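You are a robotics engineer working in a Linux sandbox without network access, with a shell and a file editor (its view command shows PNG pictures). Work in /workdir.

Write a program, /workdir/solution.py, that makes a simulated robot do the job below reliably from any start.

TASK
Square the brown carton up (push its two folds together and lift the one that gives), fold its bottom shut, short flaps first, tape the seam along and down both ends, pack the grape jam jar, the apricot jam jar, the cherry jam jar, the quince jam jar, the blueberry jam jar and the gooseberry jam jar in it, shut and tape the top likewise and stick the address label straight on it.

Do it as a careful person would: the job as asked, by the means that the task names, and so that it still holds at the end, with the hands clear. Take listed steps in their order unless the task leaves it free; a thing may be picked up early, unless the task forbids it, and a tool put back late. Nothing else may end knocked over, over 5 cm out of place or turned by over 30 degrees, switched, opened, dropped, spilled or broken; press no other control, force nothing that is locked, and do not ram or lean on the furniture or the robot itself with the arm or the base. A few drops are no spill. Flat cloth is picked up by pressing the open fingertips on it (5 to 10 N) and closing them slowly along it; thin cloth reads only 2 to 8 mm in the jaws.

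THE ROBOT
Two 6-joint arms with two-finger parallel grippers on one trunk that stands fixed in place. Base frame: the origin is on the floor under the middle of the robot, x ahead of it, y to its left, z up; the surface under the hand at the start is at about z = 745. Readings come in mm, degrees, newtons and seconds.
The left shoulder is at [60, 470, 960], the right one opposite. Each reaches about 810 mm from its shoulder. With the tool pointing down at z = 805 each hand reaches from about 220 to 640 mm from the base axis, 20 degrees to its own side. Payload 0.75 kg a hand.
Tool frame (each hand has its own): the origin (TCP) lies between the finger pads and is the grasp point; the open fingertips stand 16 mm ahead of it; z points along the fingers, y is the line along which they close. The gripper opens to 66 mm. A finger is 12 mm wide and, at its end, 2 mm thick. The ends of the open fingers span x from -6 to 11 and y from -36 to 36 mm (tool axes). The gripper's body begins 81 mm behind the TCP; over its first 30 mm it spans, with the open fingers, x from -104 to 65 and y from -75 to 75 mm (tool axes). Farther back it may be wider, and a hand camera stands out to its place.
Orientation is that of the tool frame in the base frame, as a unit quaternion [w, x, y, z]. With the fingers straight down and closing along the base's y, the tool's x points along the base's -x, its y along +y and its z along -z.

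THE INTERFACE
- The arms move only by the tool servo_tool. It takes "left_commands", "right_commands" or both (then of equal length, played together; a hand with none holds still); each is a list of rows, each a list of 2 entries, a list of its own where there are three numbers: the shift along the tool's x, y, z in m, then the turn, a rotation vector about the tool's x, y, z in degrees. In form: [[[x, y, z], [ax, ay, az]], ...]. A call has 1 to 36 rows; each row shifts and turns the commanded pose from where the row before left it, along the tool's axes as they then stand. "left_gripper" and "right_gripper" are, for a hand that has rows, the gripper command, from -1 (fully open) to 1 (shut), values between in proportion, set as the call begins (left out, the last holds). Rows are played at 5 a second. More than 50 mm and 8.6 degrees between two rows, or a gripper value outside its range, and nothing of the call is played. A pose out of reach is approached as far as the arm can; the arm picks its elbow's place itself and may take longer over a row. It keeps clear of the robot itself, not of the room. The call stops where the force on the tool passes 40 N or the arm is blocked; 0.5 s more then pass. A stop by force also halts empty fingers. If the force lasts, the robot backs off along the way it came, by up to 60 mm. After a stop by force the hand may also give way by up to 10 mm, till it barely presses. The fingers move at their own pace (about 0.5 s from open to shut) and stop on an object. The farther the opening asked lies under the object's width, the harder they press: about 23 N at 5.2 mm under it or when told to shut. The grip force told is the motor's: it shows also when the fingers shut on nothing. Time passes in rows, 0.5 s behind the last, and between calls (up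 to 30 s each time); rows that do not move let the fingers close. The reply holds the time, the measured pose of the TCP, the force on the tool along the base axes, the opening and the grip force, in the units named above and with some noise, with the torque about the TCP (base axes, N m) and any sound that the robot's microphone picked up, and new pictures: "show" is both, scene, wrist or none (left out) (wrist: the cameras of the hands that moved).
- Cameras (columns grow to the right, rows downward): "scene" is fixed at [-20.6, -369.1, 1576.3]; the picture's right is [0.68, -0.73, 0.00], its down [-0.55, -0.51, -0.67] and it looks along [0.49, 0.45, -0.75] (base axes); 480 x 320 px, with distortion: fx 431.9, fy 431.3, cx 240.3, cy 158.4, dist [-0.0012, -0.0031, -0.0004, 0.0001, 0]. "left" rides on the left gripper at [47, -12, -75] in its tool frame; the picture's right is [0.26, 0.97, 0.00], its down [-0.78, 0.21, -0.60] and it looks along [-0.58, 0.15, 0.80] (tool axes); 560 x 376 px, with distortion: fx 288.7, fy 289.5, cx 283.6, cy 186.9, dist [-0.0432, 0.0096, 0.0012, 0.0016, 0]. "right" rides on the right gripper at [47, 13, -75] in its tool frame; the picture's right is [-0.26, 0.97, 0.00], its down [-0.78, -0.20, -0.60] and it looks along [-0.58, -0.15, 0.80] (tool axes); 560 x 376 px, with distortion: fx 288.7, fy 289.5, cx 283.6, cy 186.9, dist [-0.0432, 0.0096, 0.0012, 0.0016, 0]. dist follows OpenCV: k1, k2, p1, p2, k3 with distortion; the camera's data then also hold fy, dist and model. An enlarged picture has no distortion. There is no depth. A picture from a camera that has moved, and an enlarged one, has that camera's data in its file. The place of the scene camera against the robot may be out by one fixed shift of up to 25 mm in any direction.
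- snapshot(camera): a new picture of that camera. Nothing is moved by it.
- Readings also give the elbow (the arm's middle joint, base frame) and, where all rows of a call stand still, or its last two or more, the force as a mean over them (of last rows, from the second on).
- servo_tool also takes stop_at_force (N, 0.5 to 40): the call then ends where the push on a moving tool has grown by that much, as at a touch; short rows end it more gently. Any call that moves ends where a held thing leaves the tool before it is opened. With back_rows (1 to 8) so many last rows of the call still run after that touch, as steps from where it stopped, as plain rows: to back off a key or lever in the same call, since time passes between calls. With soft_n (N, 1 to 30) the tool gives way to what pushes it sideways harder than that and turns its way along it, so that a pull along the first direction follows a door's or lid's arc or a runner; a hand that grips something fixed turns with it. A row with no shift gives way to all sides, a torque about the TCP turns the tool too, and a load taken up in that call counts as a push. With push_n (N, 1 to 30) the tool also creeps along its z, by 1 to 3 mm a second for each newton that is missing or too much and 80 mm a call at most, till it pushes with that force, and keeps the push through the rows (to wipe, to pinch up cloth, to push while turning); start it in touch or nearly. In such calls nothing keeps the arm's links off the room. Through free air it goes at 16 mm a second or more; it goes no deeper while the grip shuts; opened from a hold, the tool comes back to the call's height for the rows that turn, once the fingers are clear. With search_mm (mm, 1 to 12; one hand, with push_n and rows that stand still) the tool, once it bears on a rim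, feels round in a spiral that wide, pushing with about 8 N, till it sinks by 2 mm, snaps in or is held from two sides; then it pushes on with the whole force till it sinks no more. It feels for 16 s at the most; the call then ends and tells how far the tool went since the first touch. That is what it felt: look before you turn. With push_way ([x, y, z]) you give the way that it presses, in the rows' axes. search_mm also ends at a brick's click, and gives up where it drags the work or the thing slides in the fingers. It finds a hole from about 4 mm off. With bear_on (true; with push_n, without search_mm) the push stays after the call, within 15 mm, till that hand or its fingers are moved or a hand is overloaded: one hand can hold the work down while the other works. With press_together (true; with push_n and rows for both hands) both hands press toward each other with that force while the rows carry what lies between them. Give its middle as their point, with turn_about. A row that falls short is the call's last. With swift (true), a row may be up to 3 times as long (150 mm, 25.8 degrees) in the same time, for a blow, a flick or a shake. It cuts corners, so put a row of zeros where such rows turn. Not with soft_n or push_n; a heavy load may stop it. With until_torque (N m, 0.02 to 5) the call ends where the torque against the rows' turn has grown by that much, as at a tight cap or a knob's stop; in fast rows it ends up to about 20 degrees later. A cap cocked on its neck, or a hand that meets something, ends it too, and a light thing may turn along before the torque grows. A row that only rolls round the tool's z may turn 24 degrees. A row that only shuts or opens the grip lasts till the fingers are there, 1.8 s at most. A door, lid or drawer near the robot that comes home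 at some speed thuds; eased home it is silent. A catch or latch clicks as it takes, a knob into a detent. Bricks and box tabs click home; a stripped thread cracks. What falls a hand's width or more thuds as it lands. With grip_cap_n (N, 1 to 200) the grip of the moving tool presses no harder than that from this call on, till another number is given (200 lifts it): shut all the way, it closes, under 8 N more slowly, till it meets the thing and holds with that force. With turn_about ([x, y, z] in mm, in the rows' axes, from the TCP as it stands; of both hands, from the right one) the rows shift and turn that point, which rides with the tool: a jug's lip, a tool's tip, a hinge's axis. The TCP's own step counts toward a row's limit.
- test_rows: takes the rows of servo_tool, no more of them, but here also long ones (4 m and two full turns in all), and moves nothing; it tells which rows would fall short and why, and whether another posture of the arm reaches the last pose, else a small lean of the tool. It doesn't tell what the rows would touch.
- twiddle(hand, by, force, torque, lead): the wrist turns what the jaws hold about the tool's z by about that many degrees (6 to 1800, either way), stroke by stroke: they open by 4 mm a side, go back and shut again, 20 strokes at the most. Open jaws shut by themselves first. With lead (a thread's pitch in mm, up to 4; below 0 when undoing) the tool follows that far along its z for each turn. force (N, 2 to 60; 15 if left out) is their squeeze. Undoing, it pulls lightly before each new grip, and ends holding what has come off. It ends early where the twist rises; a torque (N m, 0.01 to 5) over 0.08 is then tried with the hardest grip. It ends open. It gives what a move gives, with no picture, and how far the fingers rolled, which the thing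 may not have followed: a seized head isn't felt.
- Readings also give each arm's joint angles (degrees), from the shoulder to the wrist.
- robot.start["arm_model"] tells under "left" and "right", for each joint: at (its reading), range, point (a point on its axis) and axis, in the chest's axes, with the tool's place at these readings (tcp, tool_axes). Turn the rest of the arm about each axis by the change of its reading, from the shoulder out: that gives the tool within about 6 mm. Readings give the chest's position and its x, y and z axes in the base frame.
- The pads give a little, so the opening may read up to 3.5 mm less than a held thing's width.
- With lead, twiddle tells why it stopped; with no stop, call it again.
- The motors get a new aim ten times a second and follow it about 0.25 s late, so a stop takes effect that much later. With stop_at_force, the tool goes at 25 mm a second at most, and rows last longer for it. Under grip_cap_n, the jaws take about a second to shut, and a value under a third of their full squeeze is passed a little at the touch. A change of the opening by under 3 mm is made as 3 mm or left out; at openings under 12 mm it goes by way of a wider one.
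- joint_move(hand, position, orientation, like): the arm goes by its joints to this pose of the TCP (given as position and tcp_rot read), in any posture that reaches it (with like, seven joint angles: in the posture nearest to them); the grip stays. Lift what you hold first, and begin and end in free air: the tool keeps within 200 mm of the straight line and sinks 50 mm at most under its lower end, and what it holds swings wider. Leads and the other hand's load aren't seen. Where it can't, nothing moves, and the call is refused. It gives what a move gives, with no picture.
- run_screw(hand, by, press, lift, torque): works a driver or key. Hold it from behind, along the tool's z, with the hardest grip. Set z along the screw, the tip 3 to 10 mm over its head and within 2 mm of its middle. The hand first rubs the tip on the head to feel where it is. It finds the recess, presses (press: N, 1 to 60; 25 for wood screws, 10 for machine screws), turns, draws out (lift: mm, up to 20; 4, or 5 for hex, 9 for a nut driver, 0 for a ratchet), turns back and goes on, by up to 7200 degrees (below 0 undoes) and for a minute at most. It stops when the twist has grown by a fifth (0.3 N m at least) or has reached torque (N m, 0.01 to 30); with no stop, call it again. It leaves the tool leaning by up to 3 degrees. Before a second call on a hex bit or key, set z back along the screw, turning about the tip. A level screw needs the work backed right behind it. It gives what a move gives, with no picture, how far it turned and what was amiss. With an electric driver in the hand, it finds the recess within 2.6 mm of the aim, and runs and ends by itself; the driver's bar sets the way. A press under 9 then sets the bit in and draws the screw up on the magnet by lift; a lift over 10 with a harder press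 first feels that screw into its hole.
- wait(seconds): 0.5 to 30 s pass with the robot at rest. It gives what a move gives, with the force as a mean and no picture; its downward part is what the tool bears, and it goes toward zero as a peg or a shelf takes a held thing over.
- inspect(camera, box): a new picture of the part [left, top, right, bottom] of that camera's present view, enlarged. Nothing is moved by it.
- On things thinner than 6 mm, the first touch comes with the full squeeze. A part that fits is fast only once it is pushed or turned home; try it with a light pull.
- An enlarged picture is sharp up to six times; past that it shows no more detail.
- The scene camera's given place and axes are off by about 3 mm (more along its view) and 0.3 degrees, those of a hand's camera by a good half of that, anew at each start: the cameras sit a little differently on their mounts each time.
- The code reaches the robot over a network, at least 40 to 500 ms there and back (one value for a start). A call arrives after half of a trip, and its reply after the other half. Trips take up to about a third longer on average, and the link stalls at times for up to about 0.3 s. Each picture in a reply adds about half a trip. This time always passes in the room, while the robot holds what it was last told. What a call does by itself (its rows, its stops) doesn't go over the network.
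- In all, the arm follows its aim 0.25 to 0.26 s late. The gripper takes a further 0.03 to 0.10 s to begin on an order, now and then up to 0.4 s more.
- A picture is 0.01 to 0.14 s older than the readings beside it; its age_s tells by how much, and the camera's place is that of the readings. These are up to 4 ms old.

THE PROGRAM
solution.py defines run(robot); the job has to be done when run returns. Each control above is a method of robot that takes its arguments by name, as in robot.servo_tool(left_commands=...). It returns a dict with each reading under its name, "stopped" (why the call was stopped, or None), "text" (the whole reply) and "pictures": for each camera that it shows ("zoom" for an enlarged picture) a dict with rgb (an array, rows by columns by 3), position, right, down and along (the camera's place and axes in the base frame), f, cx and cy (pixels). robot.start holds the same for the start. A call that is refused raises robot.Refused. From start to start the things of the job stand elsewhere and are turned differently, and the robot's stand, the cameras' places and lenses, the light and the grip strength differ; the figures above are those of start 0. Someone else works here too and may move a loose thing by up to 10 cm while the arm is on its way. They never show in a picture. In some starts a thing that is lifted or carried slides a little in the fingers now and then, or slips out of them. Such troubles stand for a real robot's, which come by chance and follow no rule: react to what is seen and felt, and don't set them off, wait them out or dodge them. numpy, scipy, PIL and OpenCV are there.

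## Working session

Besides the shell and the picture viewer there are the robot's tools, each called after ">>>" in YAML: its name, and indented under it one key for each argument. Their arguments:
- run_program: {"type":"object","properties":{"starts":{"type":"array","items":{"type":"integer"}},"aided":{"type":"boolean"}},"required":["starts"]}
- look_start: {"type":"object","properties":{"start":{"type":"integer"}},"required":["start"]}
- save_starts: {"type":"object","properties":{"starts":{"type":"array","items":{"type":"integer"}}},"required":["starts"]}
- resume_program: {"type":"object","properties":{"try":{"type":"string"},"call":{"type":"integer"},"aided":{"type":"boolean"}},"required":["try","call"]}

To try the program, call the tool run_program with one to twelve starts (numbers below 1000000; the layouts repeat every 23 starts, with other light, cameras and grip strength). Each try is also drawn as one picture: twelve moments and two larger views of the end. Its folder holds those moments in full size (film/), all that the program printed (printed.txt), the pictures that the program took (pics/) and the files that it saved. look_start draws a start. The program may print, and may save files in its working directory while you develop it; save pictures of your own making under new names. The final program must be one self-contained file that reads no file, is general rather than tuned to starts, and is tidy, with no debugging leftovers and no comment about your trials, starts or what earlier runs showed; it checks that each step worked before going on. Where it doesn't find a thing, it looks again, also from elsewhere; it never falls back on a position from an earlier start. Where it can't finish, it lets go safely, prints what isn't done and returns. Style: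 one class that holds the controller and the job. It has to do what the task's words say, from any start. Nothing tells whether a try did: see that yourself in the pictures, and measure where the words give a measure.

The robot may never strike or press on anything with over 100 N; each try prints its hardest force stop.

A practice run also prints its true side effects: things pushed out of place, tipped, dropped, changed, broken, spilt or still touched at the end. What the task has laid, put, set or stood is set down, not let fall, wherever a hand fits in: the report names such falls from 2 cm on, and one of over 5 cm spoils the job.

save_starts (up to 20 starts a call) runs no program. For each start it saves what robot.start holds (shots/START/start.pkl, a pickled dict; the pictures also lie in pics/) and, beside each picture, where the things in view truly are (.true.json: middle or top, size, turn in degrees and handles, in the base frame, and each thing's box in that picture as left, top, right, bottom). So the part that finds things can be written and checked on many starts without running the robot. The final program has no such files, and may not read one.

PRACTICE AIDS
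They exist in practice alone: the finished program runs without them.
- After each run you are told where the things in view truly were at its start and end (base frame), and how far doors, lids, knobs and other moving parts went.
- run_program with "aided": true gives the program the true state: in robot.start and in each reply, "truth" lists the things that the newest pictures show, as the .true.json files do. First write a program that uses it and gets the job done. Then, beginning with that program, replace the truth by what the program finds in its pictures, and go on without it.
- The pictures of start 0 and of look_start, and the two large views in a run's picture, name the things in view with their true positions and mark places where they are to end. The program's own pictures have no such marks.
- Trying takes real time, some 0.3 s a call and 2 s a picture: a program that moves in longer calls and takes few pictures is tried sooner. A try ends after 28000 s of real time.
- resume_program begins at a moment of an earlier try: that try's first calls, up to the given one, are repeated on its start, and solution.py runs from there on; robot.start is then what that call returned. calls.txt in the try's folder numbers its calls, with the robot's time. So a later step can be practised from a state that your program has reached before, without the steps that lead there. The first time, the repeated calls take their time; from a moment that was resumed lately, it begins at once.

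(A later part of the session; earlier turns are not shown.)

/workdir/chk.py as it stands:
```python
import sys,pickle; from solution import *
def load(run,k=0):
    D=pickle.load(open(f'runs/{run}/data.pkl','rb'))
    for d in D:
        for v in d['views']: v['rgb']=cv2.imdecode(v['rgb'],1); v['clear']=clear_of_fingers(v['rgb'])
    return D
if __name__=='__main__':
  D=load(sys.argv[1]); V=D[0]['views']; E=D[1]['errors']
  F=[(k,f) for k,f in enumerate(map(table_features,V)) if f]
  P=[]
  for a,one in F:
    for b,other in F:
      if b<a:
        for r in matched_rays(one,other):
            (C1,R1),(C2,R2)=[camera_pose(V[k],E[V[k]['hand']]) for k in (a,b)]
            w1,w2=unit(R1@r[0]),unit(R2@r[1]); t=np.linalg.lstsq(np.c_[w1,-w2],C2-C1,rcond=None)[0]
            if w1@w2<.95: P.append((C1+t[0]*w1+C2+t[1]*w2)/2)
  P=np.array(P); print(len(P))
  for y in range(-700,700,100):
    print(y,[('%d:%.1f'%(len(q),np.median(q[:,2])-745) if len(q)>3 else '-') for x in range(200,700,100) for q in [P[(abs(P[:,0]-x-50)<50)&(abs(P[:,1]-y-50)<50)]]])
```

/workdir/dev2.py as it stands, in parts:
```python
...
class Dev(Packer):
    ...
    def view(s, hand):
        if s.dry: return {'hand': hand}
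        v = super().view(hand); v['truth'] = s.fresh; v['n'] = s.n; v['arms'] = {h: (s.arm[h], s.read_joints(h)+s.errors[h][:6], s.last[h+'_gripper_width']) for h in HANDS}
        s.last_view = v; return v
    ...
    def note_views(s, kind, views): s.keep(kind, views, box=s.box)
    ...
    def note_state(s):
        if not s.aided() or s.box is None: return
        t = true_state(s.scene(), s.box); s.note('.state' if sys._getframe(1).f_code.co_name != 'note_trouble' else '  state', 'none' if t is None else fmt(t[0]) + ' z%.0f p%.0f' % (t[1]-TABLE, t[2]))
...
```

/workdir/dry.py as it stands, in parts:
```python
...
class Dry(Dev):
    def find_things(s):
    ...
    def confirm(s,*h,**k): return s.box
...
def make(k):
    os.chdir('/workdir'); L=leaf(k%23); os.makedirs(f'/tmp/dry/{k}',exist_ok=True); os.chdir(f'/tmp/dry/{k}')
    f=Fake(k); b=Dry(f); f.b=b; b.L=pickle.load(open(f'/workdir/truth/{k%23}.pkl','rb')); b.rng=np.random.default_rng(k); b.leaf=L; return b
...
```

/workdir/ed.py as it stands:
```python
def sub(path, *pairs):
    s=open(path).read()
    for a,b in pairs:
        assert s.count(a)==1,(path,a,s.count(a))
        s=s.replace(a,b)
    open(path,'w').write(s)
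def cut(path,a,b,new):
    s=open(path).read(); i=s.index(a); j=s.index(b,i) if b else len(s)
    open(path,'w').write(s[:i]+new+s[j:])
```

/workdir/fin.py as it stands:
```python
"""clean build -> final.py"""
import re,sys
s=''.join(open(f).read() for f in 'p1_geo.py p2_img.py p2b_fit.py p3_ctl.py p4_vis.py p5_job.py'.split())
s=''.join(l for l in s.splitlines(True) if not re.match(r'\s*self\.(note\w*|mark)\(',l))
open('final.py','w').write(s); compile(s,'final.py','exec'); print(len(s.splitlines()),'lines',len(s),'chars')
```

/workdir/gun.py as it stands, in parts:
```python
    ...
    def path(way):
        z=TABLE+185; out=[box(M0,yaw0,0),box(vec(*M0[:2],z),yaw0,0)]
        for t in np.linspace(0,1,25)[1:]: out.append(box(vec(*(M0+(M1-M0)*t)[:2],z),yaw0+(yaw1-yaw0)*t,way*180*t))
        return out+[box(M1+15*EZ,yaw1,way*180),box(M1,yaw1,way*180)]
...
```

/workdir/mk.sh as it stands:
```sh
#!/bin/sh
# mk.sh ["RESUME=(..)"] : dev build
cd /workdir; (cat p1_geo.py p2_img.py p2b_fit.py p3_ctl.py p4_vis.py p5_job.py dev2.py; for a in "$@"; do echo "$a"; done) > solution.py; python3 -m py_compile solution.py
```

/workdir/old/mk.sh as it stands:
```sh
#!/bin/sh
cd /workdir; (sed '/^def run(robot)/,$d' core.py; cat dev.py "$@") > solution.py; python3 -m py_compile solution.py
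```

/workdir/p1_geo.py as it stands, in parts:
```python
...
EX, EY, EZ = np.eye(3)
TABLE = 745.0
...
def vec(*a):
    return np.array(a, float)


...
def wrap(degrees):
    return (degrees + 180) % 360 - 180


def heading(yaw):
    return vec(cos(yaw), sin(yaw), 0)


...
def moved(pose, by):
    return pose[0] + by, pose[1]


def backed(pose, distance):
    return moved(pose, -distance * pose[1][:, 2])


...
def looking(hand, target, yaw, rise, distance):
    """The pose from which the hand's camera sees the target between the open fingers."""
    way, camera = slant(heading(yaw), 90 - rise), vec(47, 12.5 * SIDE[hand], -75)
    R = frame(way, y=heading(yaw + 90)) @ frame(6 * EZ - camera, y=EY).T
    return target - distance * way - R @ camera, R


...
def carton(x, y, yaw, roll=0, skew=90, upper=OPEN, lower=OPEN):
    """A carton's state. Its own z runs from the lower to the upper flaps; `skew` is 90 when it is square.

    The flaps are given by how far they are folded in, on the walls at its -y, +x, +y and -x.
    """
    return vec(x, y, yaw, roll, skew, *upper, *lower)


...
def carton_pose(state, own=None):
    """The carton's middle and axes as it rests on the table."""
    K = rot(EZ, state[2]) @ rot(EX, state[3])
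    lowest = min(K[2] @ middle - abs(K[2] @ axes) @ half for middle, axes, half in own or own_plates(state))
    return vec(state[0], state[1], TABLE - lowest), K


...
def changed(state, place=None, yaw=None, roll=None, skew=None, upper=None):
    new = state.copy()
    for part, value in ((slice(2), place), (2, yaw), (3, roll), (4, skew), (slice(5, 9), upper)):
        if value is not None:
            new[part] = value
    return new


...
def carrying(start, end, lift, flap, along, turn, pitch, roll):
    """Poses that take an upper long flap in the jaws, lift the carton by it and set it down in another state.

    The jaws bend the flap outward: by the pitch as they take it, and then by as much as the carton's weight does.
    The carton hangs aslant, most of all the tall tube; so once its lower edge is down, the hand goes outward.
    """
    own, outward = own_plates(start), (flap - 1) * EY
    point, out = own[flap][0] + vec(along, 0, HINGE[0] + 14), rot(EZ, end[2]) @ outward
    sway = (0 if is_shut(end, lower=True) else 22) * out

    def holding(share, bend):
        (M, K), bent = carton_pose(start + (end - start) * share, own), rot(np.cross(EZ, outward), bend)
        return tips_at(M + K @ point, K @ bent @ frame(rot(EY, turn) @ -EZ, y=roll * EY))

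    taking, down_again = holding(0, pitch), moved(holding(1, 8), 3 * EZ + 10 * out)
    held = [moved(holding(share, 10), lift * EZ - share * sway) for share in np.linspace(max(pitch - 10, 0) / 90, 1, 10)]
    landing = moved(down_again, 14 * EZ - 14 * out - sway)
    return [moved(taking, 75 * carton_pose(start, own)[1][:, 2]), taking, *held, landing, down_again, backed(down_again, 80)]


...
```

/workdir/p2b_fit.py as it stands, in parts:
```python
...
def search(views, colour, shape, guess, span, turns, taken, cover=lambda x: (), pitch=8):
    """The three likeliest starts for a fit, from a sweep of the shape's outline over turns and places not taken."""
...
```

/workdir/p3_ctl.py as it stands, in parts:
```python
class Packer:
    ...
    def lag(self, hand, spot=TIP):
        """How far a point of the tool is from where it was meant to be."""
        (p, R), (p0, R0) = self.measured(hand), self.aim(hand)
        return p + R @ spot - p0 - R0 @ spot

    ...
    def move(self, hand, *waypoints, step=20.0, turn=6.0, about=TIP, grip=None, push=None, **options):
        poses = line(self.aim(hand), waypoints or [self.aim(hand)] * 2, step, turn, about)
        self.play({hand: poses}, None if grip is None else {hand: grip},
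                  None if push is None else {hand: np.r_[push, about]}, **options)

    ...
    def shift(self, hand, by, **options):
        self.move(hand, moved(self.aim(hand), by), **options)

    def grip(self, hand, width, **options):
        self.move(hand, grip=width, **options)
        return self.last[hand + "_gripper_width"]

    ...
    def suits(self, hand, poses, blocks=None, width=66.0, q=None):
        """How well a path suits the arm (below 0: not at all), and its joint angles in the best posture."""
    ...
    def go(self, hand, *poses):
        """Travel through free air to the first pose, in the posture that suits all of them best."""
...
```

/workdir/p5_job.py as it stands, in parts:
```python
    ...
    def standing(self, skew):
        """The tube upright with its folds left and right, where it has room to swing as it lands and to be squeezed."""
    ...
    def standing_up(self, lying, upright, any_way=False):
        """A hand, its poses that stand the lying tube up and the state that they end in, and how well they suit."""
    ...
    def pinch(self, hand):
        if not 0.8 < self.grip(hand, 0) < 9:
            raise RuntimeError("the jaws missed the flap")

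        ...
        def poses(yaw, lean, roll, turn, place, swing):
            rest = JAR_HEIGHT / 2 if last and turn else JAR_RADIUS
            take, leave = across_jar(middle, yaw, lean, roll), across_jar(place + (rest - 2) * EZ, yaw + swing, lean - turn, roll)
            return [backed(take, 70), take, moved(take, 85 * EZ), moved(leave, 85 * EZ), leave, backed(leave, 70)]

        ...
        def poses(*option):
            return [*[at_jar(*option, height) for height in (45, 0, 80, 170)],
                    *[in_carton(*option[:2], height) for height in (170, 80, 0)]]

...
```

```bash
cd /workdir && grep -E "^(STAND|TURN|SHOVE|GOAL|  BOX|\.state|TROUBLE|EXC|END|  CONF)" runs/132_start235/log.txt | cut -c1-130
```

```text
  BOX 352 -11 y6.0 r90 k36.6 [0 5 -7 -4|-0 -0 1 0] 0.71/315 err 1 -3 -0 -0 -1 0 0 -6 -3
STAND right [365. -55.  57.] 6
.state 397 -60 y58.0 r6 k47.1 [-2 -0 -13 6|-0 -0 1 0] z126 p1
.state 380 -50 y58.3 r180 k131.4 [0 5 -7 -4|-10 -0 -5 10] z119 p0
.state 385 -52 y61.8 r0 k46.7 [-5 -0 -10 9|-0 -0 1 0] z120 p-0
.state 301 -79 y-84.4 r163 k137.0 [0 5 -7 -4|-1 2 -6 -0] z136 p15
  BOX 260 -121 y87.9 r0 k41.2 [-1 2 -7 3|-0 1 2 -0] 0.80/639 err 2 -2 -1 -0 -0 0 2 -1 1
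.state 238 -176 y73.5 r-0 k43.8 [-0 -0 -7 1|0 1 2 -0] z119 p0
TROUBLE square_up:1745/move_both:1116/play:1099/check:1068 stopped in row 6 (left hand): the held thing left the tool; the command
  BOX 239 -149 y75.1 r0 k43.4 [-1 2 -8 2|2 1 0 1] 0.77/648 err 2 -2 -1 -0 0 -1 2 -2 0
.state 287 -144 y53.9 r-3 k89.6 [-0 -0 -6 1|2 1 0 1] z122 p0
TROUBLE square_up:1745/move_both:1116/play:1099/check:1068 stopped in row 9 (right hand): the held thing left the tool; the comman
EXC persist:2505/note_trouble:2662 KeyError('enough')
```

```bash
cd /workdir && grep -n "STAND" -A22 runs/132_start235/log.txt | cut -c1-140; ls runs/132_start235/pics | head -30
```

```text
4:STAND right [365. -55.  57.] 6
5-.107 s carry:1685 |r [347 -162 849] e[4.4 1.5 6.2] F[1 0 3] w66
6-.conf 352 -10 y5.9 r90 k37.4 [1 5 -5 -3|-0 -0 1 0] 0.73/242
7-.111 p carry:1687 |r [334 -89 843] e[-1.1 -0.5 0 ] F[-1 -1 -1] w66
8-.112 p pinch:1680 |r [335 -89 844] e[0.1 -0.4 0.3] F[1 -1 0] w3
9-.113 p carry:1690 |r [335 -63 961] e[0 2 1.9] F[2 5 2] w2
10-.state 397 -60 y58.0 r6 k47.1 [-2 -0 -13 6|-0 -0 1 0] z126 p1
11-.115 p carry:1693 |r [311 -50 950] e[6.5 -4 4.5] F[-1 -5 0] w2
12-.116 p carry:1694 |r [311 -50 950] e[6.4 -3.9 4.5] F[-1 -5 2] w2
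13-.state 380 -50 y58.3 r180 k131.4 [0 5 -7 -4|-10 -0 -5 10] z119 p0
14-.118 p carry:1696 |r [308 -49 949] e[3.8 -2.8 4.4] F[0 -1 1] w30
15-.state 385 -52 y61.8 r0 k46.7 [-5 -0 -10 9|-0 -0 1 0] z120 p-0
16-.120 p carry:1698 |r [284 -58 1021] e[-0.1 -1 -0.5] F[2 3 1] w30
17-.state 301 -79 y-84.4 r163 k137.0 [0 5 -7 -4|-1 2 -6 -0] z136 p15
18-.122 s park:1286 |r [290 -295 1133] e[2.4 1.1 0.9] F[7 3 5] w30
19-.123 p park:1288 |r [289 -294 1133] e[1.7 1.8 0.9] F[6 2 5] w66
20-.126 s look:1360 |l [74 18 1123] e[0.4 3.6 2 ] F[1 10 -7] w66
21-.128 s park:1286 |l [290 294 1132] e[2.2 -1.7 0.8] F[6 -4 4] w66
22-.129 s look:1360 |r [129 -288 1122] e[1.7 1.5 2.1] F[3 4 4] w66
23-.131 s park:1286 |r [285 -297 1131] e[-3.1 -0.8 -0.9] F[-6 -1 -6] w66
24-  BOX 260 -121 y87.9 r0 k41.2 [-1 2 -7 3|-0 1 2 -0] 0.80/639 err 2 -2 -1 -0 -0 0 2 -1 1
25-.133 s square_up:1735 |l [208 90 894] e[3.2 -2.1 5.3] F[1 -2 4] w66
26-.134 s square_up:1735 |r [317 -334 892] e[1.7 0.4 3.2] F[2 1 4] w66
130_right.json
130_right.png
131_left.json
131_left.png
132_right.json
132_right.png
133_scene.json
133_scene.png
135_left.json
135_left.png
136_right.json
136_right.png
137_scene.json
137_scene.png
141_scene.json
141_scene.png
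144_scene.json
144_scene.png
146_scene.json
146_scene.png
148_scene.json
148_scene.png
151_left.json
151_left.png
152_right.json
152_right.png
154_left.json
154_left.png
157_right.json
157_right.png
```

```bash
cd /workdir && ls runs/132_start235/pics | grep png | tr '\n' ' ' | cut -c1-700; echo; sed -n '100,125p' runs/132_start235/calls.txt | cut -c1-60 | tr '\n' ';'; cat t57.py
```

```text
130_right.png 131_left.png 132_right.png 133_scene.png 135_left.png 136_right.png 137_scene.png 141_scene.png 144_scene.png 146_scene.png 148_scene.png 151_left.png 152_right.png 154_left.png 157_right.png 160_scene.png 163_left.png 164_right.png 165_scene.png 172_scene.png 175_scene.png 187_left.png 188_right.png 190_left.png 193_right.png 195_scene.png 199_left.png 200_right.png 201_scene.png 208_scene.png 211_scene.png 

100 269.9 s joint_move;101 272.2 s servo_tool;102 272.6 s snapshot;103 273.3 s snapshot;104 274.1 s snapshot;105 274.8 s snapshot;106 277.6 s snapshot;107 283.0 s joint_move;108 283.5 s snapshot;109 284.2 s snapshot;110 285.2 s snapshot;111 288.2 s servo_tool;112 290.6 s servo_tool;113 298.1 s servo_tool;114 298.6 s snapshot;115 302.9 s servo_tool;116 304.7 s servo_tool;117 305.3 s snapshot;118 307.7 s servo_tool;119 308.2 s snapshot;120 311.0 s servo_tool;121 311.5 s snapshot;122 313.8 s joint_move;123 316.0 s servo_tool;124 316.5 s snapshot;125 317.2 s snapshot;from chk import *; from mont import mont
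import sys
D=load(sys.argv[1]); lo,hi=int(sys.argv[2]),int(sys.argv[3])
ims=[]
for d in D:
    if lo<=d['n']<=hi:
        for v in d['views']:
            im=v['rgb'][::-1,::-1,::-1].copy(); cv2.putText(im,f"{d['kind']} {v['n']} {v['hand']}",(3,16),0,0.55,(255,255,0),2); ims.append(im)
mont(ims,int(sys.argv[4]) if len(sys.argv)>4 else 2,float(sys.argv[5]) if len(sys.argv)>5 else 0.8,'v/m.png')
```

```bash
cd /workdir && python3 - <<'E'
import cv2,numpy as np
ims=[cv2.resize(cv2.imread(f'runs/132_start235/pics/{n}_scene.png')[40:280,150:420],None,fx=2,fy=2,interpolation=cv2.INTER_CUBIC) for n in (141,144,146,148)]
cv2.imwrite('v/m.png',np.vstack([np.hstack(ims[:2]),np.hstack(ims[2:])]))
E
```

```text
(no output)
```

View /workdir/v/m.png

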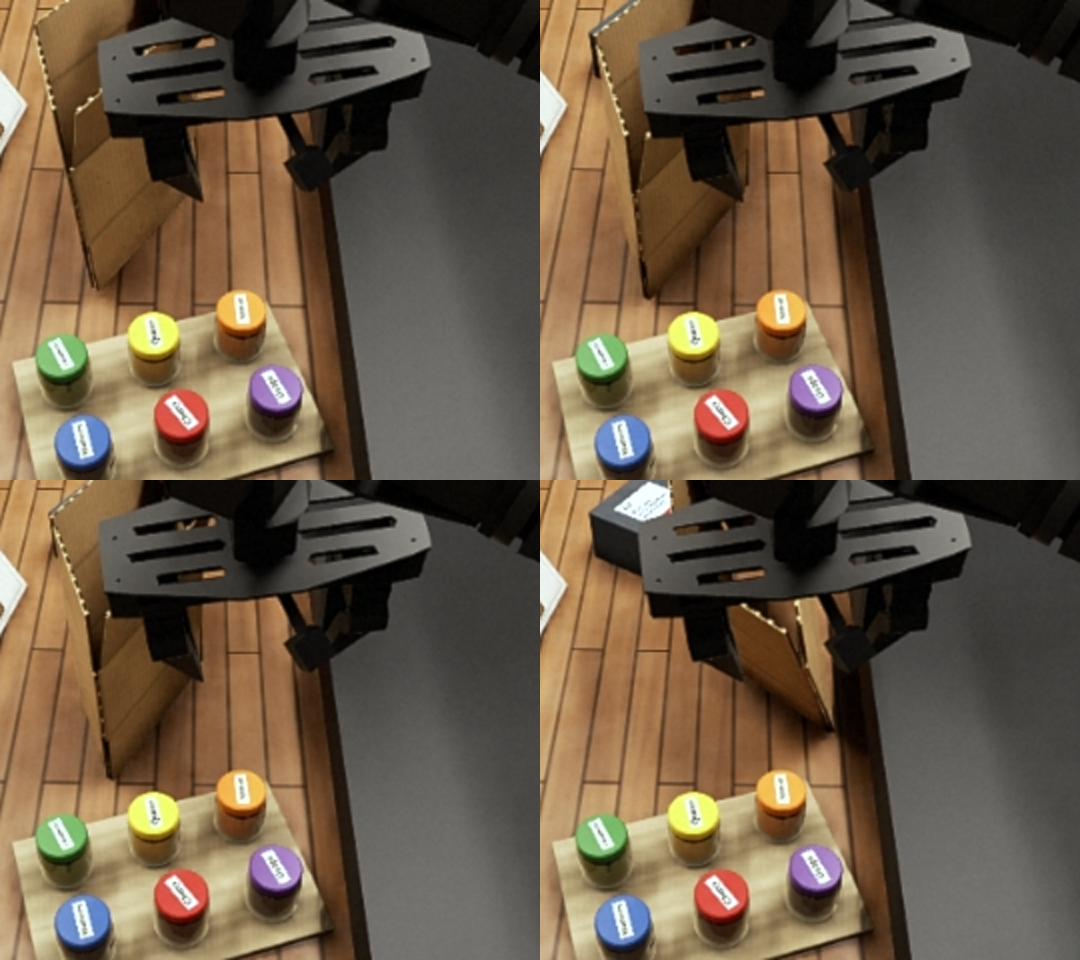

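```bash
cd /workdir && ./mk.sh && cat > /tmp/t.py <<'E'
import sys; sys.path.insert(0,'/workdir')
from dry import *
import glob,re
def one(k):
    b=make(k); b.find_things()
    Ls=[]
    for f in sorted(glob.glob('/workdir/runs/1[12][0-9]_start*/log.txt')):
        if int(re.search(r'start(\d+)',f)[1])%23!=k: continue
        L=[l for l in open(f) if l.startswith(('  BOX','STAND'))]
        for a,c in zip(L,L[1:]):
            if c.startswith('STAND'):
                w=a.split(); Ls.append(carton(float(w[1]),float(w[2]),float(w[3][1:]),90,float(w[5][1:]))); break
    out=[]
    for lying in Ls[-2:]:
        up=b.standing(lying[4]); end=changed(up,yaw=lying[2]+wrap(up[2]-lying[2]))
        out.append(f'{k} {lying[:5].round()} '+' '.join('%4d'%max(-99,max(b.suits('right',carrying(lying,end,90,2,al,t,p,r))[0] for p in (25,35) for r in (1,-1))) for al in (-50,-65,-80) for t in (0,-15,15)))
    return '\n'.join(out)
from multiprocessing import Pool
with Pool(2) as p:
    for r in p.imap(one,range(23)): print(r,flush=True)
E
python3 /tmp/t.py
```

```text
0 [389.  45.  10.  90.  38.]  -99   22  -99  -99   23  -99  -99   29  -99
1 [354.  56.   4.  90.  37.]  -99  -99  -99  -99  -99  -99  -99    2  -99
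1 [350.  55.   4.  90.  40.]  -99  -99  -99  -99  -36  -99  -99    7  -99
2 [359.  72.   2.  90.  39.]  -99  -99  -99  -99  -29  -99  -99    9  -99
2 [355.  53.   4.  90.  37.]  -99  -99  -99  -99  -29  -99  -99    9  -99
3 [393. -43. -17.  90.  39.]  -99    7  -99  -99    3  -99  -99   -3  -99
4 [353.  57.   1.  90.  35.]  -99  -99  -99  -99  -35  -99  -99    5  -99
4 [352.  64.   2.  90.  38.]  -99  -99  -99  -99  -36  -99  -99    7  -99
5 [352. -13.   6.  90.  36.]  -12    0  -99    0    0  -99   -2    4  -99
5 [352. -10.   6.  90.  36.]  -13    0  -99    3    0  -99   -2    5  -99
6 [350.  25.   6.  90.  40.]  -99  -99  -99  -99  -99  -99  -99  -19  -99
6 [353.  11.   6.  90.  38.]  -99  -99  -99  -99  -99  -99  -99  -16  -99
7 [350.  51.   6.  90.  41.]  -99  -99  -99  -99   -9  -99  -99   20  -99
7 [351.  51.   5.  90.  40.]  -99  -99  -99  -99  -12  -99  -99   18  -99
8 [351.  80.   4.  90.  37.]  -99  -99  -99  -99  -99  -99  -99   -7  -99
8 [354.  66.   4.  90.  36.]  -99  -99  -99  -99  -99  -99  -99   -3  -99
9 [347.  52.   5.  90.  39.]  -99  -99  -99  -99  -13  -99  -99   18  -99
10 [355.  55.   3.  90.  37.]  -99  -36  -99  -99   11  -99  -99   32  -99
10 [374.  51.   4.  90.  38.]  -99  -36  -99  -99    2  -99  -99   14  -99
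11 [357.  61.  14.  90.  40.]  -99  -99  -99  -99  -27  -99  -99    7  -99
11 [358.  60.  14.  90.  41.]  -99  -99  -99  -99  -27  -99  -99    8  -99
12 [358.  49.   1.  90.  37.]  -99  -99  -99  -99  -35  -99  -99   15  -99
12 [354. -34.  -5.  90.  38.]  -99  -35  -99  -99   14  -99  -99   33  -99
13 [361. -65.  -5.  90.  39.]  -99   48  -99  -31   49  -99   15   43  -99
13 [355. -64.  -6.  90.  38.]  -99   49  -99  -31   44  -99   15   38  -99
14 [353. -80.   1.  90.  38.]    2   25  -99   21   39  -99   32   52  -99
14 [391. -83.   1.  90.  40.]   -6    9  -99    9    9  -99    9   20  -99
15 [ 354. -102.    1.   90.   36.]   -2    0  -99    1    6  -99    2   15  -17
15 [355. -99.   1.  90.  35.]    0    1  -99    1    6  -99    1   17  -18
16 [352.  48.   5.  90.  38.]  -99  -99  -99  -99  -16  -99  -99   17  -99
16 [387.  38.   8.  90.  40.]  -99  -99  -99  -99  -34  -99  -99   11  -99
17 [354. -54.  -4.  90.  39.]  -99  -10  -99  -99   19  -99  -99   37  -99
18 [354.  48.   5.  90.  37.]  -99  -99  -99  -99  -35  -99  -99    5  -99
18 [355.  22.  11.  90.  38.]  -99  -99  -99  -99  -31  -99  -99    2  -99
19 [352.  56.   3.  90.  40.]  -99  -99  -99  -99  -16  -99  -99   17  -99
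19 [355.  51.   4.  90.  38.]  -99  -99  -99  -99  -19  -99  -99   16  -99
20 [353. -82.  -5.  90.  41.]  -99   25  -99  -99   42  -99  -99   40  -99
21 [358. -49.  -5.  90.  38.]   30   50  -99   38   49  -99   42   41  -11
21 [355. -59.   5.  90.  34.]   -4    9  -99    5   23  -99   18   38  -15
22 [346. -49.  14.  90.  42.]  -24   44  -99   12   54  -99   30   54  -99
22 [361. -63.  -0.  90.  33.]  -23   53  -99   14   53  -99   32   52  -99
```

```bash
cd /workdir && cat > /tmp/test_c.py <<'E'
def TEST(b):
    up=b.standing(b.box[4]); (hand,poses,end),v=b.standing_up(b.box,up); s=b
    s.go(hand,*poses); s.confirm(); s.move(hand,poses[1],step=15,grip=66); s.note_state(); s.pinch(hand); s.note_state()
    s.move(hand,*poses[2:-2]); s.note_state(); s.move(hand,poses[-2],step=3); s.shift(hand,max(0,s.lag(hand)[2]-5)*EZ); s.box=end; s.note_state()
    s.go("left",looking("left",vec(300,-50,TABLE+210),-110,35,230))
    s.note_views('x',[s.view('left'),s.view('right')])
    s.grip(hand,30); s.note_state(); s.note_views('x',[s.view('left'),s.view('right')])
    for k in (12,24,36,48):
        s.move(hand,backed(poses[-2],k)); s.note_state(); s.note_views('x',[s.view('left'),s.view('right')])
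E
./mk.sh "MAXTROUBLE=2" "RESUME=('129_start235',1)" "AT=(103,(352,-10,6.1,90,36.4))" "$(cat /tmp/test_c.py)"
```

```text
(no output)
```

>>> resume_program:
  try: "129_start235"
  call: 103
  aided: true

```text
start 235: the program ran to its end; ended at 329 s after 39 calls; force stops 0; side effects: none; picture: runs/133_start235/film.png
truly, at the start (base frame, mm): grape jam jar middle [246.0, 241.0, 783.0], turned -63.0 degrees; brown carton inside top [295.0, -126.0, 818.0], turned -3.0 degrees; apricot jam jar middle [274.0, 156.0, 783.0], turned -85.0 degrees; cherry jam jar middle [329.0, 269.0, 783.0], turned -51.0 degrees; quince jam jar middle [358.0, 184.0, 783.0], turned -76.0 degrees; blueberry jam jar middle [412.0, 297.0, 783.0], turned -71.0 degrees; gooseberry jam jar middle [441.0, 212.0, 783.0], turned -59.0 degrees; address label middle [411.0, -288.0, 820.0], turned -122.0 degrees; brown carton front top flap middle [303.0, 0.0, 747.0], turned to 0.0 degrees (shut 90.0, open 0.0); brown carton left top flap middle [272.0, -2.0, 753.0], turned to 0.0 degrees (shut 90.0, open 0.0); brown carton back top flap middle [442.0, -8.0, 756.0], turned to 0.0 degrees (shut 90.0, open 0.0); brown carton left wall middle [268.0, -82.0, 753.0], turned to 2.0 degrees (shut 90.0, open 0.0); brown carton back wall middle [437.0, -92.0, 756.0], turned to 178.0 degrees (shut 90.0, open 0.0); brown carton right top flap middle [472.0, -14.0, 749.0], turned to -0.0 degrees (shut 90.0, open 0.0); brown carton left bottom flap middle [263.0, -162.0, 753.0], turned to 0.0 degrees (shut 90.0, open 0.0); brown carton front bottom flap middle [293.0, -167.0, 747.0], turned to 0.0 degrees (shut 90.0, open 0.0)
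truly, at the end (base frame, mm): brown carton middle [400.0, -101.0, 864.0], turned 74.0 degrees; grape jam jar middle [245.0, 244.0, 783.0], turned -64.0 degrees; brown carton inside top [331.0, -81.0, 906.0], turned 74.0 degrees; apricot jam jar middle [274.0, 158.0, 783.0], turned -86.0 degrees; cherry jam jar middle [329.0, 271.0, 783.0], turned -52.0 degrees; quince jam jar middle [357.0, 187.0, 783.0], turned -77.0 degrees; blueberry jam jar middle [413.0, 299.0, 783.0], turned -72.0 degrees; gooseberry jam jar middle [441.0, 213.0, 783.0], turned -60.0 degrees; address label middle [411.0, -288.0, 820.0], turned -122.0 degrees; brown carton back bottom flap middle [317.0, 20.0, 948.0], turned to -6.2 degrees (shut 90.0, open 0.0); brown carton left bottom flap middle [331.0, -138.0, 944.0], turned to -0.4 degrees (shut 90.0, open 0.0); brown carton right bottom flap middle [389.0, 56.0, 944.0], turned to -0.1 degrees (shut 90.0, open 0.0); brown carton front bottom flap middle [400.0, -101.0, 948.0], turned to -0.0 degrees (shut 90.0, open 0.0); brown carton back wall middle [321.0, 19.0, 864.0], turned to 131.8 degrees (shut 90.0, open 0.0); brown carton left wall middle [331.0, -138.0, 864.0], turned to 48.2 degrees (shut 90.0, open 0.0); brown carton right wall middle [389.0, 56.0, 864.0], turned to 48.2 degrees (shut 90.0, open 0.0)
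truly, parts that move: brown carton front top flap turns from 90 (shut) to 0 (open) degrees: 0 at the start, 0 to 0 on the way, 0 at the end; brown carton left top flap turns from 90 (shut) to 0 (open) degrees: 0 at the start, 0 to 1.2 on the way, 1.2 at the end; brown carton back top flap turns from 90 (shut) to 0 (open) degrees: 0 at the start, 0 to 1.5 on the way, 0.2 at the end; brown carton left wall turns from 90 (shut) to 0 (open) degrees: 2 at the start, 2 to 49.7 on the way, 48.2 at the end; brown carton back wall turns from 90 (shut) to 0 (open) degrees: 178 at the start, 130.3 to 178 on the way, 131.8 at the end; brown carton right top flap turns from 90 (shut) to 0 (open) degrees: -0 at the start, -0 to -0 on the way, -0 at the end; brown carton left bottom flap turns from 90 (shut) to 0 (open) degrees: 0 at the start, -1.6 to 0 on the way, -0.4 at the end; brown carton front bottom flap turns from 90 (shut) to 0 (open) degrees: 0 at the start, 0 to 0 on the way, -0 at the end
```

```bash
cd /workdir && cut -c1-130 runs/133_start235/log.txt; python3 t57.py 133_start235 118 200 4 0.6
```

```text
  BOX 352 -11 y6.0 r90 k36.6 [0 5 -7 -4|-0 -0 1 0] 0.71/315 err 1 -3 -0 -0 -1 0 0 -6 -3
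.107 s TEST:2712 |r [347 -162 850] e[4.6 1.4 6.8] F[1 0 3] w66
.conf 352 -10 y5.9 r90 k37.3 [1 4 -5 -3|-0 -0 1 0] 0.73/240
.111 p TEST:2712 |r [333 -89 843] e[-1.8 -0.2 -0.1] F[-1 -2 -1] w66
.state 351 -8 y6.3 r90 k38.1 [-0 -0 -0 -1|-0 -0 1 0] z47 p-0
.113 p pinch:1680 |r [335 -88 845] e[-0.2 0.4 1.4] F[-1 -1 0] w3
.state 344 -12 y2.9 r77 k17.3 [-0 -0 -19 -2|-0 -0 1 0] z47 p0
.115 p TEST:2713 |r [339 -66 968] e[4.2 -0.5 9.2] F[3 4 9] w2
.state 403 -57 y58.4 r8 k47.3 [-0 -0 -17 -1|-0 -0 1 0] z133 p4
.117 p TEST:2713 |r [318 -55 963] e[14.4 -9.2 18.1] F[-1 -5 16] w2
.118 p TEST:2713 |r [314 -54 966] e[10 -8.3 7.9] F[4 1 10] w2
.state 383 -46 y59.6 r6 k49.7 [-0 -0 -18 -1|0 0 0 0] z131 p3
.120 s TEST:2714 |l [338 59 1041] e[-1.2 3 2.9] F[-7 10 -5] w66
.123 p TEST:2716 |r [306 -47 965] e[2 -1 6.8] F[-1 -2 2] w30
.state 360 -41 y74.1 r0 k48.3 [-0 -0 -6 -0|0 0 0 0] z119 p0
.127 p TEST:2718 |r [302 -48 960] e[1 0 3.7] F[1 2 2] w30
.state 360 -41 y74.1 r0 k48.3 [-0 -0 -6 -0|0 0 0 0] z119 p0
.131 p TEST:2718 |r [299 -49 967] e[0.1 0.2 -0.6] F[2 3 -1] w30
.state 360 -41 y74.1 r0 k48.3 [-0 -0 -6 -0|0 0 0 0] z119 p0
.135 p TEST:2718 |r [296 -52 980] e[0.8 -1.1 0.2] F[0 -2 -1] w30
.state 360 -41 y74.1 r0 k48.3 [-0 -0 -6 -0|0 0 0 0] z119 p0
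.139 p TEST:2718 |r [292 -53 991] e[-0.2 -0.8 0 ] F[0 -1 -1] w30
.state 360 -41 y74.1 r0 k48.3 [-0 -0 -6 -0|0 0 0 0] z119 p0
END t327 calls 142 real 74 cpu 5
```

```bash
cd /workdir && python3 - <<'E'
from ed import *
sub('p1_geo.py',('''    return [moved(taking, 75 * carton_pose(start, own)[1][:, 2]), taking, *held, landing, down_again, backed(down_again, 80)]
''','''    leaving = moved(backed(down_again, 80), -0.55 * along * heading(end[2]))
    return [moved(taking, 75 * carton_pose(start, own)[1][:, 2]), taking, *held, landing, down_again, leaving]
'''),('''so once its lower edge is down, the hand goes outward.
''','''so once its lower edge is down, the hand goes outward.
    It leaves toward the flap's middle, away from the corner of the next flap.
'''))
E
./mk.sh "MAXTROUBLE=4" "RESUME=('129_start235',1)" "AT=(103,(352,-10,6.1,90,36.4))" "UNTIL=2"
```

```text
(no output)
```

>>> resume_program:
  try: "129_start235"
  call: 103
  aided: true

```text
start 235: the program ran to its end; ended at 550 s after 132 calls; force stops 0; side effects: none; picture: runs/134_start235/film.png
truly, at the start (base frame, mm): grape jam jar middle [246.0, 241.0, 783.0], turned -63.0 degrees; brown carton inside top [295.0, -126.0, 818.0], turned -3.0 degrees; apricot jam jar middle [274.0, 156.0, 783.0], turned -85.0 degrees; cherry jam jar middle [329.0, 269.0, 783.0], turned -51.0 degrees; quince jam jar middle [358.0, 184.0, 783.0], turned -76.0 degrees; blueberry jam jar middle [412.0, 297.0, 783.0], turned -71.0 degrees; gooseberry jam jar middle [441.0, 212.0, 783.0], turned -59.0 degrees; address label middle [411.0, -288.0, 820.0], turned -122.0 degrees; brown carton front top flap middle [303.0, 0.0, 747.0], turned to 0.0 degrees (shut 90.0, open 0.0);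 brown carton left top flap middle [272.0, -2.0, 753.0], turned to 0.0 degrees (shut 90.0, open 0.0); brown carton back top flap middle [442.0, -8.0, 756.0], turned to 0.0 degrees (shut 90.0, open 0.0); brown carton left wall middle [268.0, -82.0, 753.0], turned to 2.0 degrees (shut 90.0, open 0.0); brown carton back wall middle [437.0, -92.0, 756.0], turned to 178.0 degrees (shut 90.0, open 0.0); brown carton right top flap middle [472.0, -14.0, 749.0], turned to -0.0 degrees (shut 90.0, open 0.0); brown carton left bottom flap middle [263.0, -162.0, 753.0], turned to 0.0 degrees (shut 90.0, open 0.0); brown carton front bottom flap middle [293.0, -167.0, 747.0], turned to 0.0 degrees (shut 90.0, open 0.0)
truly, at the end (base frame, mm): brown carton middle [304.0, -63.0, 864.0], turned -38.0 degrees; grape jam jar middle [245.0, 244.0, 783.0], turned -64.0 degrees; brown carton inside top [348.0, -6.0, 906.0], turned -38.0 degrees; apricot jam jar middle [274.0, 158.0, 783.0], turned -86.0 degrees; cherry jam jar middle [329.0, 271.0, 783.0], turned -52.0 degrees; quince jam jar middle [357.0, 187.0, 783.0], turned -77.0 degrees; blueberry jam jar middle [413.0, 299.0, 783.0], turned -72.0 degrees; gooseberry jam jar middle [441.0, 213.0, 783.0], turned -60.0 degrees; address label middle [411.0, -288.0, 820.0], turned -122.0 degrees; brown carton front bottom flap middle [304.0, -63.0, 948.0], turned to -1.2 degrees (shut 90.0, open 0.0); brown carton left bottom flap middle [268.0, 57.0, 944.0], turned to -1.3 degrees (shut 90.0, open 0.0); brown carton back bottom flap middle [395.0, 53.0, 948.0], turned to -5.3 degrees (shut 90.0, open 0.0); brown carton right bottom flap middle [429.0, -69.0, 944.0], turned to -0.0 degrees (shut 90.0, open 0.0); brown carton left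 wall middle [268.0, 56.0, 864.0], turned to 89.5 degrees (shut 90.0, open 0.0); brown carton right wall middle [429.0, -69.0, 864.0], turned to 89.5 degrees (shut 90.0, open 0.0); brown carton back wall middle [393.0, 50.0, 864.0], turned to 90.5 degrees (shut 90.0, open 0.0)
truly, parts that move: brown carton front top flap turns from 90 (shut) to 0 (open) degrees: 0 at the start, 0 to 0.4 on the way, 0.4 at the end; brown carton left top flap turns from 90 (shut) to 0 (open) degrees: 0 at the start, -1.4 to 1.2 on the way, -1.3 at the end; brown carton back top flap turns from 90 (shut) to 0 (open) degrees: 0 at the start, 0 to 1.5 on the way, 0.4 at the end; brown carton left wall turns from 90 (shut) to 0 (open) degrees: 2 at the start, 2 to 135 on the way, 89.5 at the end; brown carton back wall turns from 90 (shut) to 0 (open) degrees: 178 at the start, 45 to 178 on the way, 90.5 at the end; brown carton right top flap turns from 90 (shut) to 0 (open) degrees: -0 at the start, -0 to 0.9 on the way, 0.9 at the end; brown carton left bottom flap turns from 90 (shut) to 0 (open) degrees: 0 at the start, -3.8 to 0 on the way, -1.3 at the end; brown carton front bottom flap turns from 90 (shut) to 0 (open) degrees: 0 at the start, -1.3 to 0 on the way, -1.2 at the end
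EXC shutting and taping its bottom KeyError('until')
```

```bash
cd /workdir && sed -n 4,17p runs/134_start235/log.txt | cut -c1-120; tail -n +18 runs/134_start235/log.txt | grep -E "^(STAND|TURN|SHOVE|GOAL|  BOX|\.state|TROUBLE|EXC|END|  CONF)" | cut -c1-130
```

```text
STAND right [365. -55.  57.] 6
.107 s carry:1687 |r [347 -162 850] e[4.7 1.2 6.7] F[2 0 4] w66
.conf 352 -10 y5.9 r90 k37.3 [1 4 -5 -3|-0 0 1 0] 0.73/239
.111 p carry:1689 |r [333 -89 844] e[-1.9 0 0.6] F[0 -1 0] w66
.112 p pinch:1682 |r [334 -89 844] e[-1 -0.2 1.1] F[-2 -2 0] w3
.113 p carry:1692 |r [334 -65 959] e[-1.1 0.7 0.3] F[0 1 -1] w2
.state 406 -59 y57.4 r-0 k48.9 [-0 -0 -7 -2|-0 -0 1 0] z131 p4
.115 p carry:1695 |r [306 -47 950] e[1.4 -1 4.8] F[-1 -3 1] w2
.116 p carry:1696 |r [306 -47 950] e[1.5 -1 4.8] F[-1 -3 2] w2
.state 383 -45 y57.5 r173 k131.1 [0 4 -7 -4|-2 -0 -0 -2] z128 p4
.118 p carry:1698 |r [306 -47 950] e[1.5 -1 4.7] F[0 -1 2] w30
.state 391 -60 y48.0 r176 k132.0 [0 4 -7 -4|-3 -0 -0 -2] z125 p4
.120 p carry:1700 |r [308 -20 1022] e[-0.5 -0.1 0.3] F[0 0 0] w30
.state 383 -55 y43.8 r0 k47.1 [-0 -0 -4 -1|-0 -0 1 0] z119 p0
  BOX 386 -58 y43.8 r0 k46.8 [2 2 -9 -2|3 3 0 0] 0.82/448 err 3 -4 0 0 -0 2 2 -5 -1
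TURN right [365. -55.  53.] [35, 0, 0, 0, 0, 1] 51
.state 337 -32 y53.1 r7 k46.8 [-1 -0 -4 -1|0 3 0 0] z143 p0
.state 367 -55 y53.0 r6 k46.7 [-1 -0 -4 -1|0 3 0 0] z125 p-0
.state 357 -54 y57.6 r0 k46.5 [-1 -0 -4 -1|0 3 0 0] z119 p-0
.state 358 -58 y59.7 r-0 k46.4 [-1 -0 -4 -1|0 3 0 0] z119 p-0
  BOX 360 -59 y60.6 r0 k46.3 [-2 -0 -3 -2|3 3 2 -1] 0.82/413 err 2 -1 1 0 -0 -0 -0 1 -1
.state 359 -56 y37.4 r0 k109.3 [-1 -0 -4 -1|3 3 2 -1] z119 p-0
  BOX 360 -58 y48.8 r0 k75.4 [-2 1 -5 -3|3 3 1 -1] 0.82/433 err 3 -1 -0 -0 -1 -1 1 -1 -2
.state 364 -55 y20.4 r0 k135.0 [-1 -0 -4 -1|3 3 1 -1] z119 p-0
  BOX 360 -56 y33.4 r0 k97.2 [-2 1 -7 -2|1 3 1 -1] 0.86/392 err 2 -0 0 0 -2 -1 1 -3 -1
TURN left [350.  -20.  -38.5] [35, 2, 0, 0, 0, 1] 14
.state 319 -33 y-38.7 r-1 k90.0 [-1 -0 -7 -1|1 3 1 -1] z140 p0
.state 341 -3 y-38.6 r-1 k90.0 [-1 -0 -7 -1|1 3 1 -1] z122 p-0
.state 340 -4 y-37.9 r0 k89.7 [-1 -0 -5 -1|1 3 1 -1] z119 p-0
.state 340 -4 y-37.9 r0 k89.7 [-1 -0 -5 -1|1 3 1 -1] z119 p-0
  BOX 341 -8 y-38.6 r0 k90.5 [2 0 -7 -2|3 4 -1 -1] 0.87/385 err 1 -4 -1 -0 1 3 0 -1 -1
TURN left [350. -15. -38.] [35, 2, 0, 0, 0, 1] 9
.state 329 -36 y-38.1 r-1 k89.7 [-1 -0 -6 -1|3 4 -1 -1] z136 p0
.state 350 -6 y-38.0 r-1 k89.7 [-1 -0 -6 -1|3 4 -1 -1] z121 p-0
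.state 349 -6 y-37.8 r-0 k89.5 [-1 -0 -5 -1|3 4 -1 -1] z119 p0
.state 349 -6 y-37.8 r-0 k89.5 [-1 -0 -5 -1|3 4 -1 -1] z119 p0
  BOX 350 -12 y-38.6 r0 k90.5 [3 1 -7 -3|4 5 -1 -2] 0.87/407 err 2 -6 -1 0 1 4 1 -1 -2
EXC persist:2504/wrapped:2700 KeyError('until')
```

```bash
cd /workdir && grep MARK runs/129_start241/log.txt | tail -2; ./mk.sh "MAXTROUBLE=5" "RESUME=('129_start241',10)"
```

```text
MARK 9 call 504 t1091 cpu91 mb245
MARK 10 call 523 t1128 cpu91 mb245
```

>>> resume_program:
  try: "129_start241"
  call: 523

```text
start 241: the program ran to its end; ended at 1611 s after 216 calls; force stops 0; side effects: none; picture: runs/135_start241/film.png
truly, at the start (base frame, mm): grape jam jar middle [426.0, 258.0, 783.0], turned 36.0 degrees; brown carton inside top [318.0, 4.0, 818.0], turned 13.0 degrees; apricot jam jar middle [506.0, 300.0, 783.0], turned 14.0 degrees; cherry jam jar middle [385.0, 336.0, 783.0], turned 48.0 degrees; quince jam jar middle [465.0, 378.0, 783.0], turned 23.0 degrees; blueberry jam jar middle [345.0, 414.0, 783.0], turned 28.0 degrees; gooseberry jam jar middle [424.0, 456.0, 783.0], turned 40.0 degrees; address label middle [474.0, -202.0, 820.0], turned -107.0 degrees; brown carton left wall middle [279.0, 39.0, 753.0], turned to 2.0 degrees (shut 90.0, open 0.0); brown carton left bottom flap middle [297.0, -39.0, 753.0], turned to 0.0 degrees (shut 90.0, open 0.0); brown carton front bottom flap middle [327.0, -36.0, 747.0], turned to 0.0 degrees (shut 90.0, open 0.0); brown carton left top flap middle [260.0, 116.0, 753.0], turned to 0.0 degrees (shut 90.0, open 0.0); brown carton front top flap middle [289.0, 127.0, 747.0], turned to 0.0 degrees (shut 90.0, open 0.0); brown carton back wall middle [444.0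, 77.0, 756.0], turned to 178.0 degrees (shut 90.0, open 0.0); brown carton back bottom flap middle [463.0, -4.0, 756.0], turned to 0.0 degrees (shut 90.0, open 0.0); jam jar board middle [425.0, 357.0, 750.0], turned 28.0 degrees
truly, at the end (base frame, mm): brown carton middle [281.0, -38.0, 795.0], turned 143.0 degrees; address label middle [300.0, 4.0, 845.0], turned -129.0 degrees; brown carton right top flap middle [273.0, 57.0, 839.0], turned to 89.9 degrees (shut 90.0, open 0.0); brown carton back top flap middle [350.0, 46.0, 843.0], turned to 90.2 degrees (shut 90.0, open 0.0); brown carton right wall middle [245.0, 80.0, 795.0], turned to 91.6 degrees (shut 90.0, open 0.0); red tape gun middle [403.0, -425.0, 774.0], turned 11.0 degrees; brown carton front top flap middle [303.0, -10.0, 843.0], turned to 90.2 degrees (shut 90.0, open 0.0); jam jar board middle [425.0, 357.0, 750.0], turned 28.0 degrees; brown carton back wall middle [371.0, 74.0, 795.0], turned to 88.4 degrees (shut 90.0, open 0.0); brown carton left top flap middle [380.0, -21.0, 839.0], turned to 89.9 degrees (shut 90.0, open 0.0); label feeder middle [499.0, -209.0, 782.0], turned -107.0 degrees; brown carton left wall middle [408.0, -43.0, 795.0], turned to 91.6 degrees (shut 90.0, open 0.0)
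truly, parts that move: brown carton left wall turns from 90 (shut) to 0 (open) degrees: 2 at the start, 2 to 135 on the way, 91.6 at the end; brown carton left bottom flap turns from 90 (shut) to 0 (open) degrees: 0 at the start, -3.5 to 94.9 on the way, 89.7 at the end; brown carton front bottom flap turns from 90 (shut) to 0 (open) degrees: 0 at the start, -0.6 to 90.3 on the way, 90 at the end; brown carton left top flap turns from 90 (shut) to 0 (open) degrees: 0 at the start, -52.4 to 93.4 on the way, 89.9 at the end; brown carton front top flap turns from 90 (shut) to 0 (open) degrees: 0 at the start, -21.9 to 90.3 on the way, 90.2 at the end; brown carton back wall turns from 90 (shut) to 0 (open) degrees: 178 at the start, 45 to 178 on the way, 88.4 at the end; brown carton back bottom flap turns from 90 (shut) to 0 (open) degrees: 0 at the start, -13.8 to 90.3 on the way, 90 at the end; brown carton back top flap turns from 90 (shut) to 0 (open) degrees: 0 at the start, -23.4 to 90.3 on the way, 90.2 at the end
The parcel is done.
```

```bash
cd /workdir && grep -vE "^\." runs/135_start241/log.txt | cut -c1-150
```

```text
== 10 shutting and taping its top
MARK 10 call 523 t1128 cpu1 mb94
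  BOX 332 14 y-36.8 r0 k87.7 [3 -23 -8 -23|90 88 91 88] 0.86/433
ROLL ('right', 0, 0, 1) 5
  BOX 332 14 y-37.1 r0 k88.2 [3 -5 -8 -23|90 88 91 87] 0.86/406
ROLL ('right', 0, 0, 1) 45
  BOX 331 14 y-37.0 r0 k88.4 [-11 -5 -9 -23|90 88 91 87] 0.87/440
ROLL ('right', -15, -10, 1) 12
  BOX 331 14 y-37.0 r0 k88.2 [-11 19 -8 -23|90 88 91 87] 0.86/464
ROLL ('right', -15, 10, -1) 1
  BOX 331 14 y-36.5 r0 k88.0 [-11 19 -7 23|90 88 91 87] 0.86/470
  BOX 330 14 y-36.8 r0 k87.9 [-11 50 -8 49|90 88 91 86] 0.87/442
LONG [8.  2.4 6. ] 0.0
  BOX 327 18 y-36.7 r0 k89.8 [90 90 90 90|90 88 91 86] 0.89/162
MARK shut0 call 634 t1372 cpu18 mb135
SWERVE (-13, 0) 6
  seat [47.2 -8.  35.5] 0.36 
SWERVE (-13, 0) 10
  seat [46.7 -8.7 36.1] 0.36 
SWERVE (-13, 0) 8
  give 3
  give 5
  give 5
heard ripripripriprip, rip, rip, ripripripripsnap
  seat [46.7 -9.6 35.7] 0.31 
  seat [47.1 -8.7 35.3] 0.40 
  BOX 327 18 y-37.0 r0 k89.1 [90 90 90 90|90 88 91 86] 0.89/370
  tape 1.0 [np.float64(1.0), np.float64(1.0)]
== 11 sticking the label on
MARK 11 call 704 t1540 cpu21 mb140
  label [ -0. -25.] -30 0.14
LABEL (15, 65, -1) 2
  BOX 327 18 y-37.0 r0 k89.1 [90 90 90 90|90 88 91 86] 0.85/377
  label [-12. -27.] -1 0.91
END t1608 calls 738 real 738 cpu 22
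```

```bash
cd /workdir && python3 fin.py && python3 - <<'E'
import ast,re
s=open('final.py').read(); t=ast.parse(s); names=set()
for n in ast.walk(t):
    if isinstance(n,(ast.FunctionDef,ast.ClassDef)): names.add(n.name)
for n in t.body:
    if isinstance(n,ast.Assign):
        for x in ast.walk(n):
            if isinstance(x,ast.Name) and isinstance(x.ctx,ast.Store): names.add(x.id)
    if isinstance(n,(ast.Import,ast.ImportFrom)):
        for a in n.names: names.add(a.asname or a.name)
print([n for n in names if len(re.findall(r'\b'+n+r'\b',s))<2])
# unused locals
for f in ast.walk(t):
    if isinstance(f,ast.FunctionDef):
        st={x.id for x in ast.walk(f) if isinstance(x,ast.Name) and isinstance(x.ctx,ast.Store)}|{a.arg for a in f.args.args}
        ld={x.id for x in ast.walk(f) if isinstance(x,ast.Name) and isinstance(x.ctx,ast.Load)}
        u=st-ld-{'_','self'}
        if u: print(f.name,u)
print('attrs',[a for a in set(re.findall(r'self\.(\w+)',s)) if len(re.findall(r'self\.'+a+r'\b',s))<2 and 'def '+a not in s])
print('long',max(map(len,s.splitlines())), sum(len(l)>125 for l in s.splitlines()))
E
./mk.sh "MAXTROUBLE=14" && python3 dry.py 5 9 15 6 | cut -c1-200; mkdir -p bak/135 && cp p*.py dev2.py bak/135/
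```

```text
2485 lines 125938 chars
['__init__']
hold_short_flaps {'v'}
shut_flaps {'u'}
stick_label {'M'}
rolling {'hand'}
attrs []
long 131 8
5 GO2 W GO2 W GO2 ST TU RO1 RO1    ri TI ri       RO5 RO1 SW1   LA3 end 42s
9 GO W GO W GO ST TU TU TU RO1 RO1    ri TI ri  SH3      RO1 RO1    LA3 end 22s
15 GO W GO ST TU RO1 RO1 SW1   ri ri TI ri TU       RO1 RO1    LA2 end 24s
6 GO-13 W GO-13 W GO-13 ST TU RO1 RO1 SW0 SW0 SW0 ri TI ri       RO1 RO1    LA5 end 25s
```

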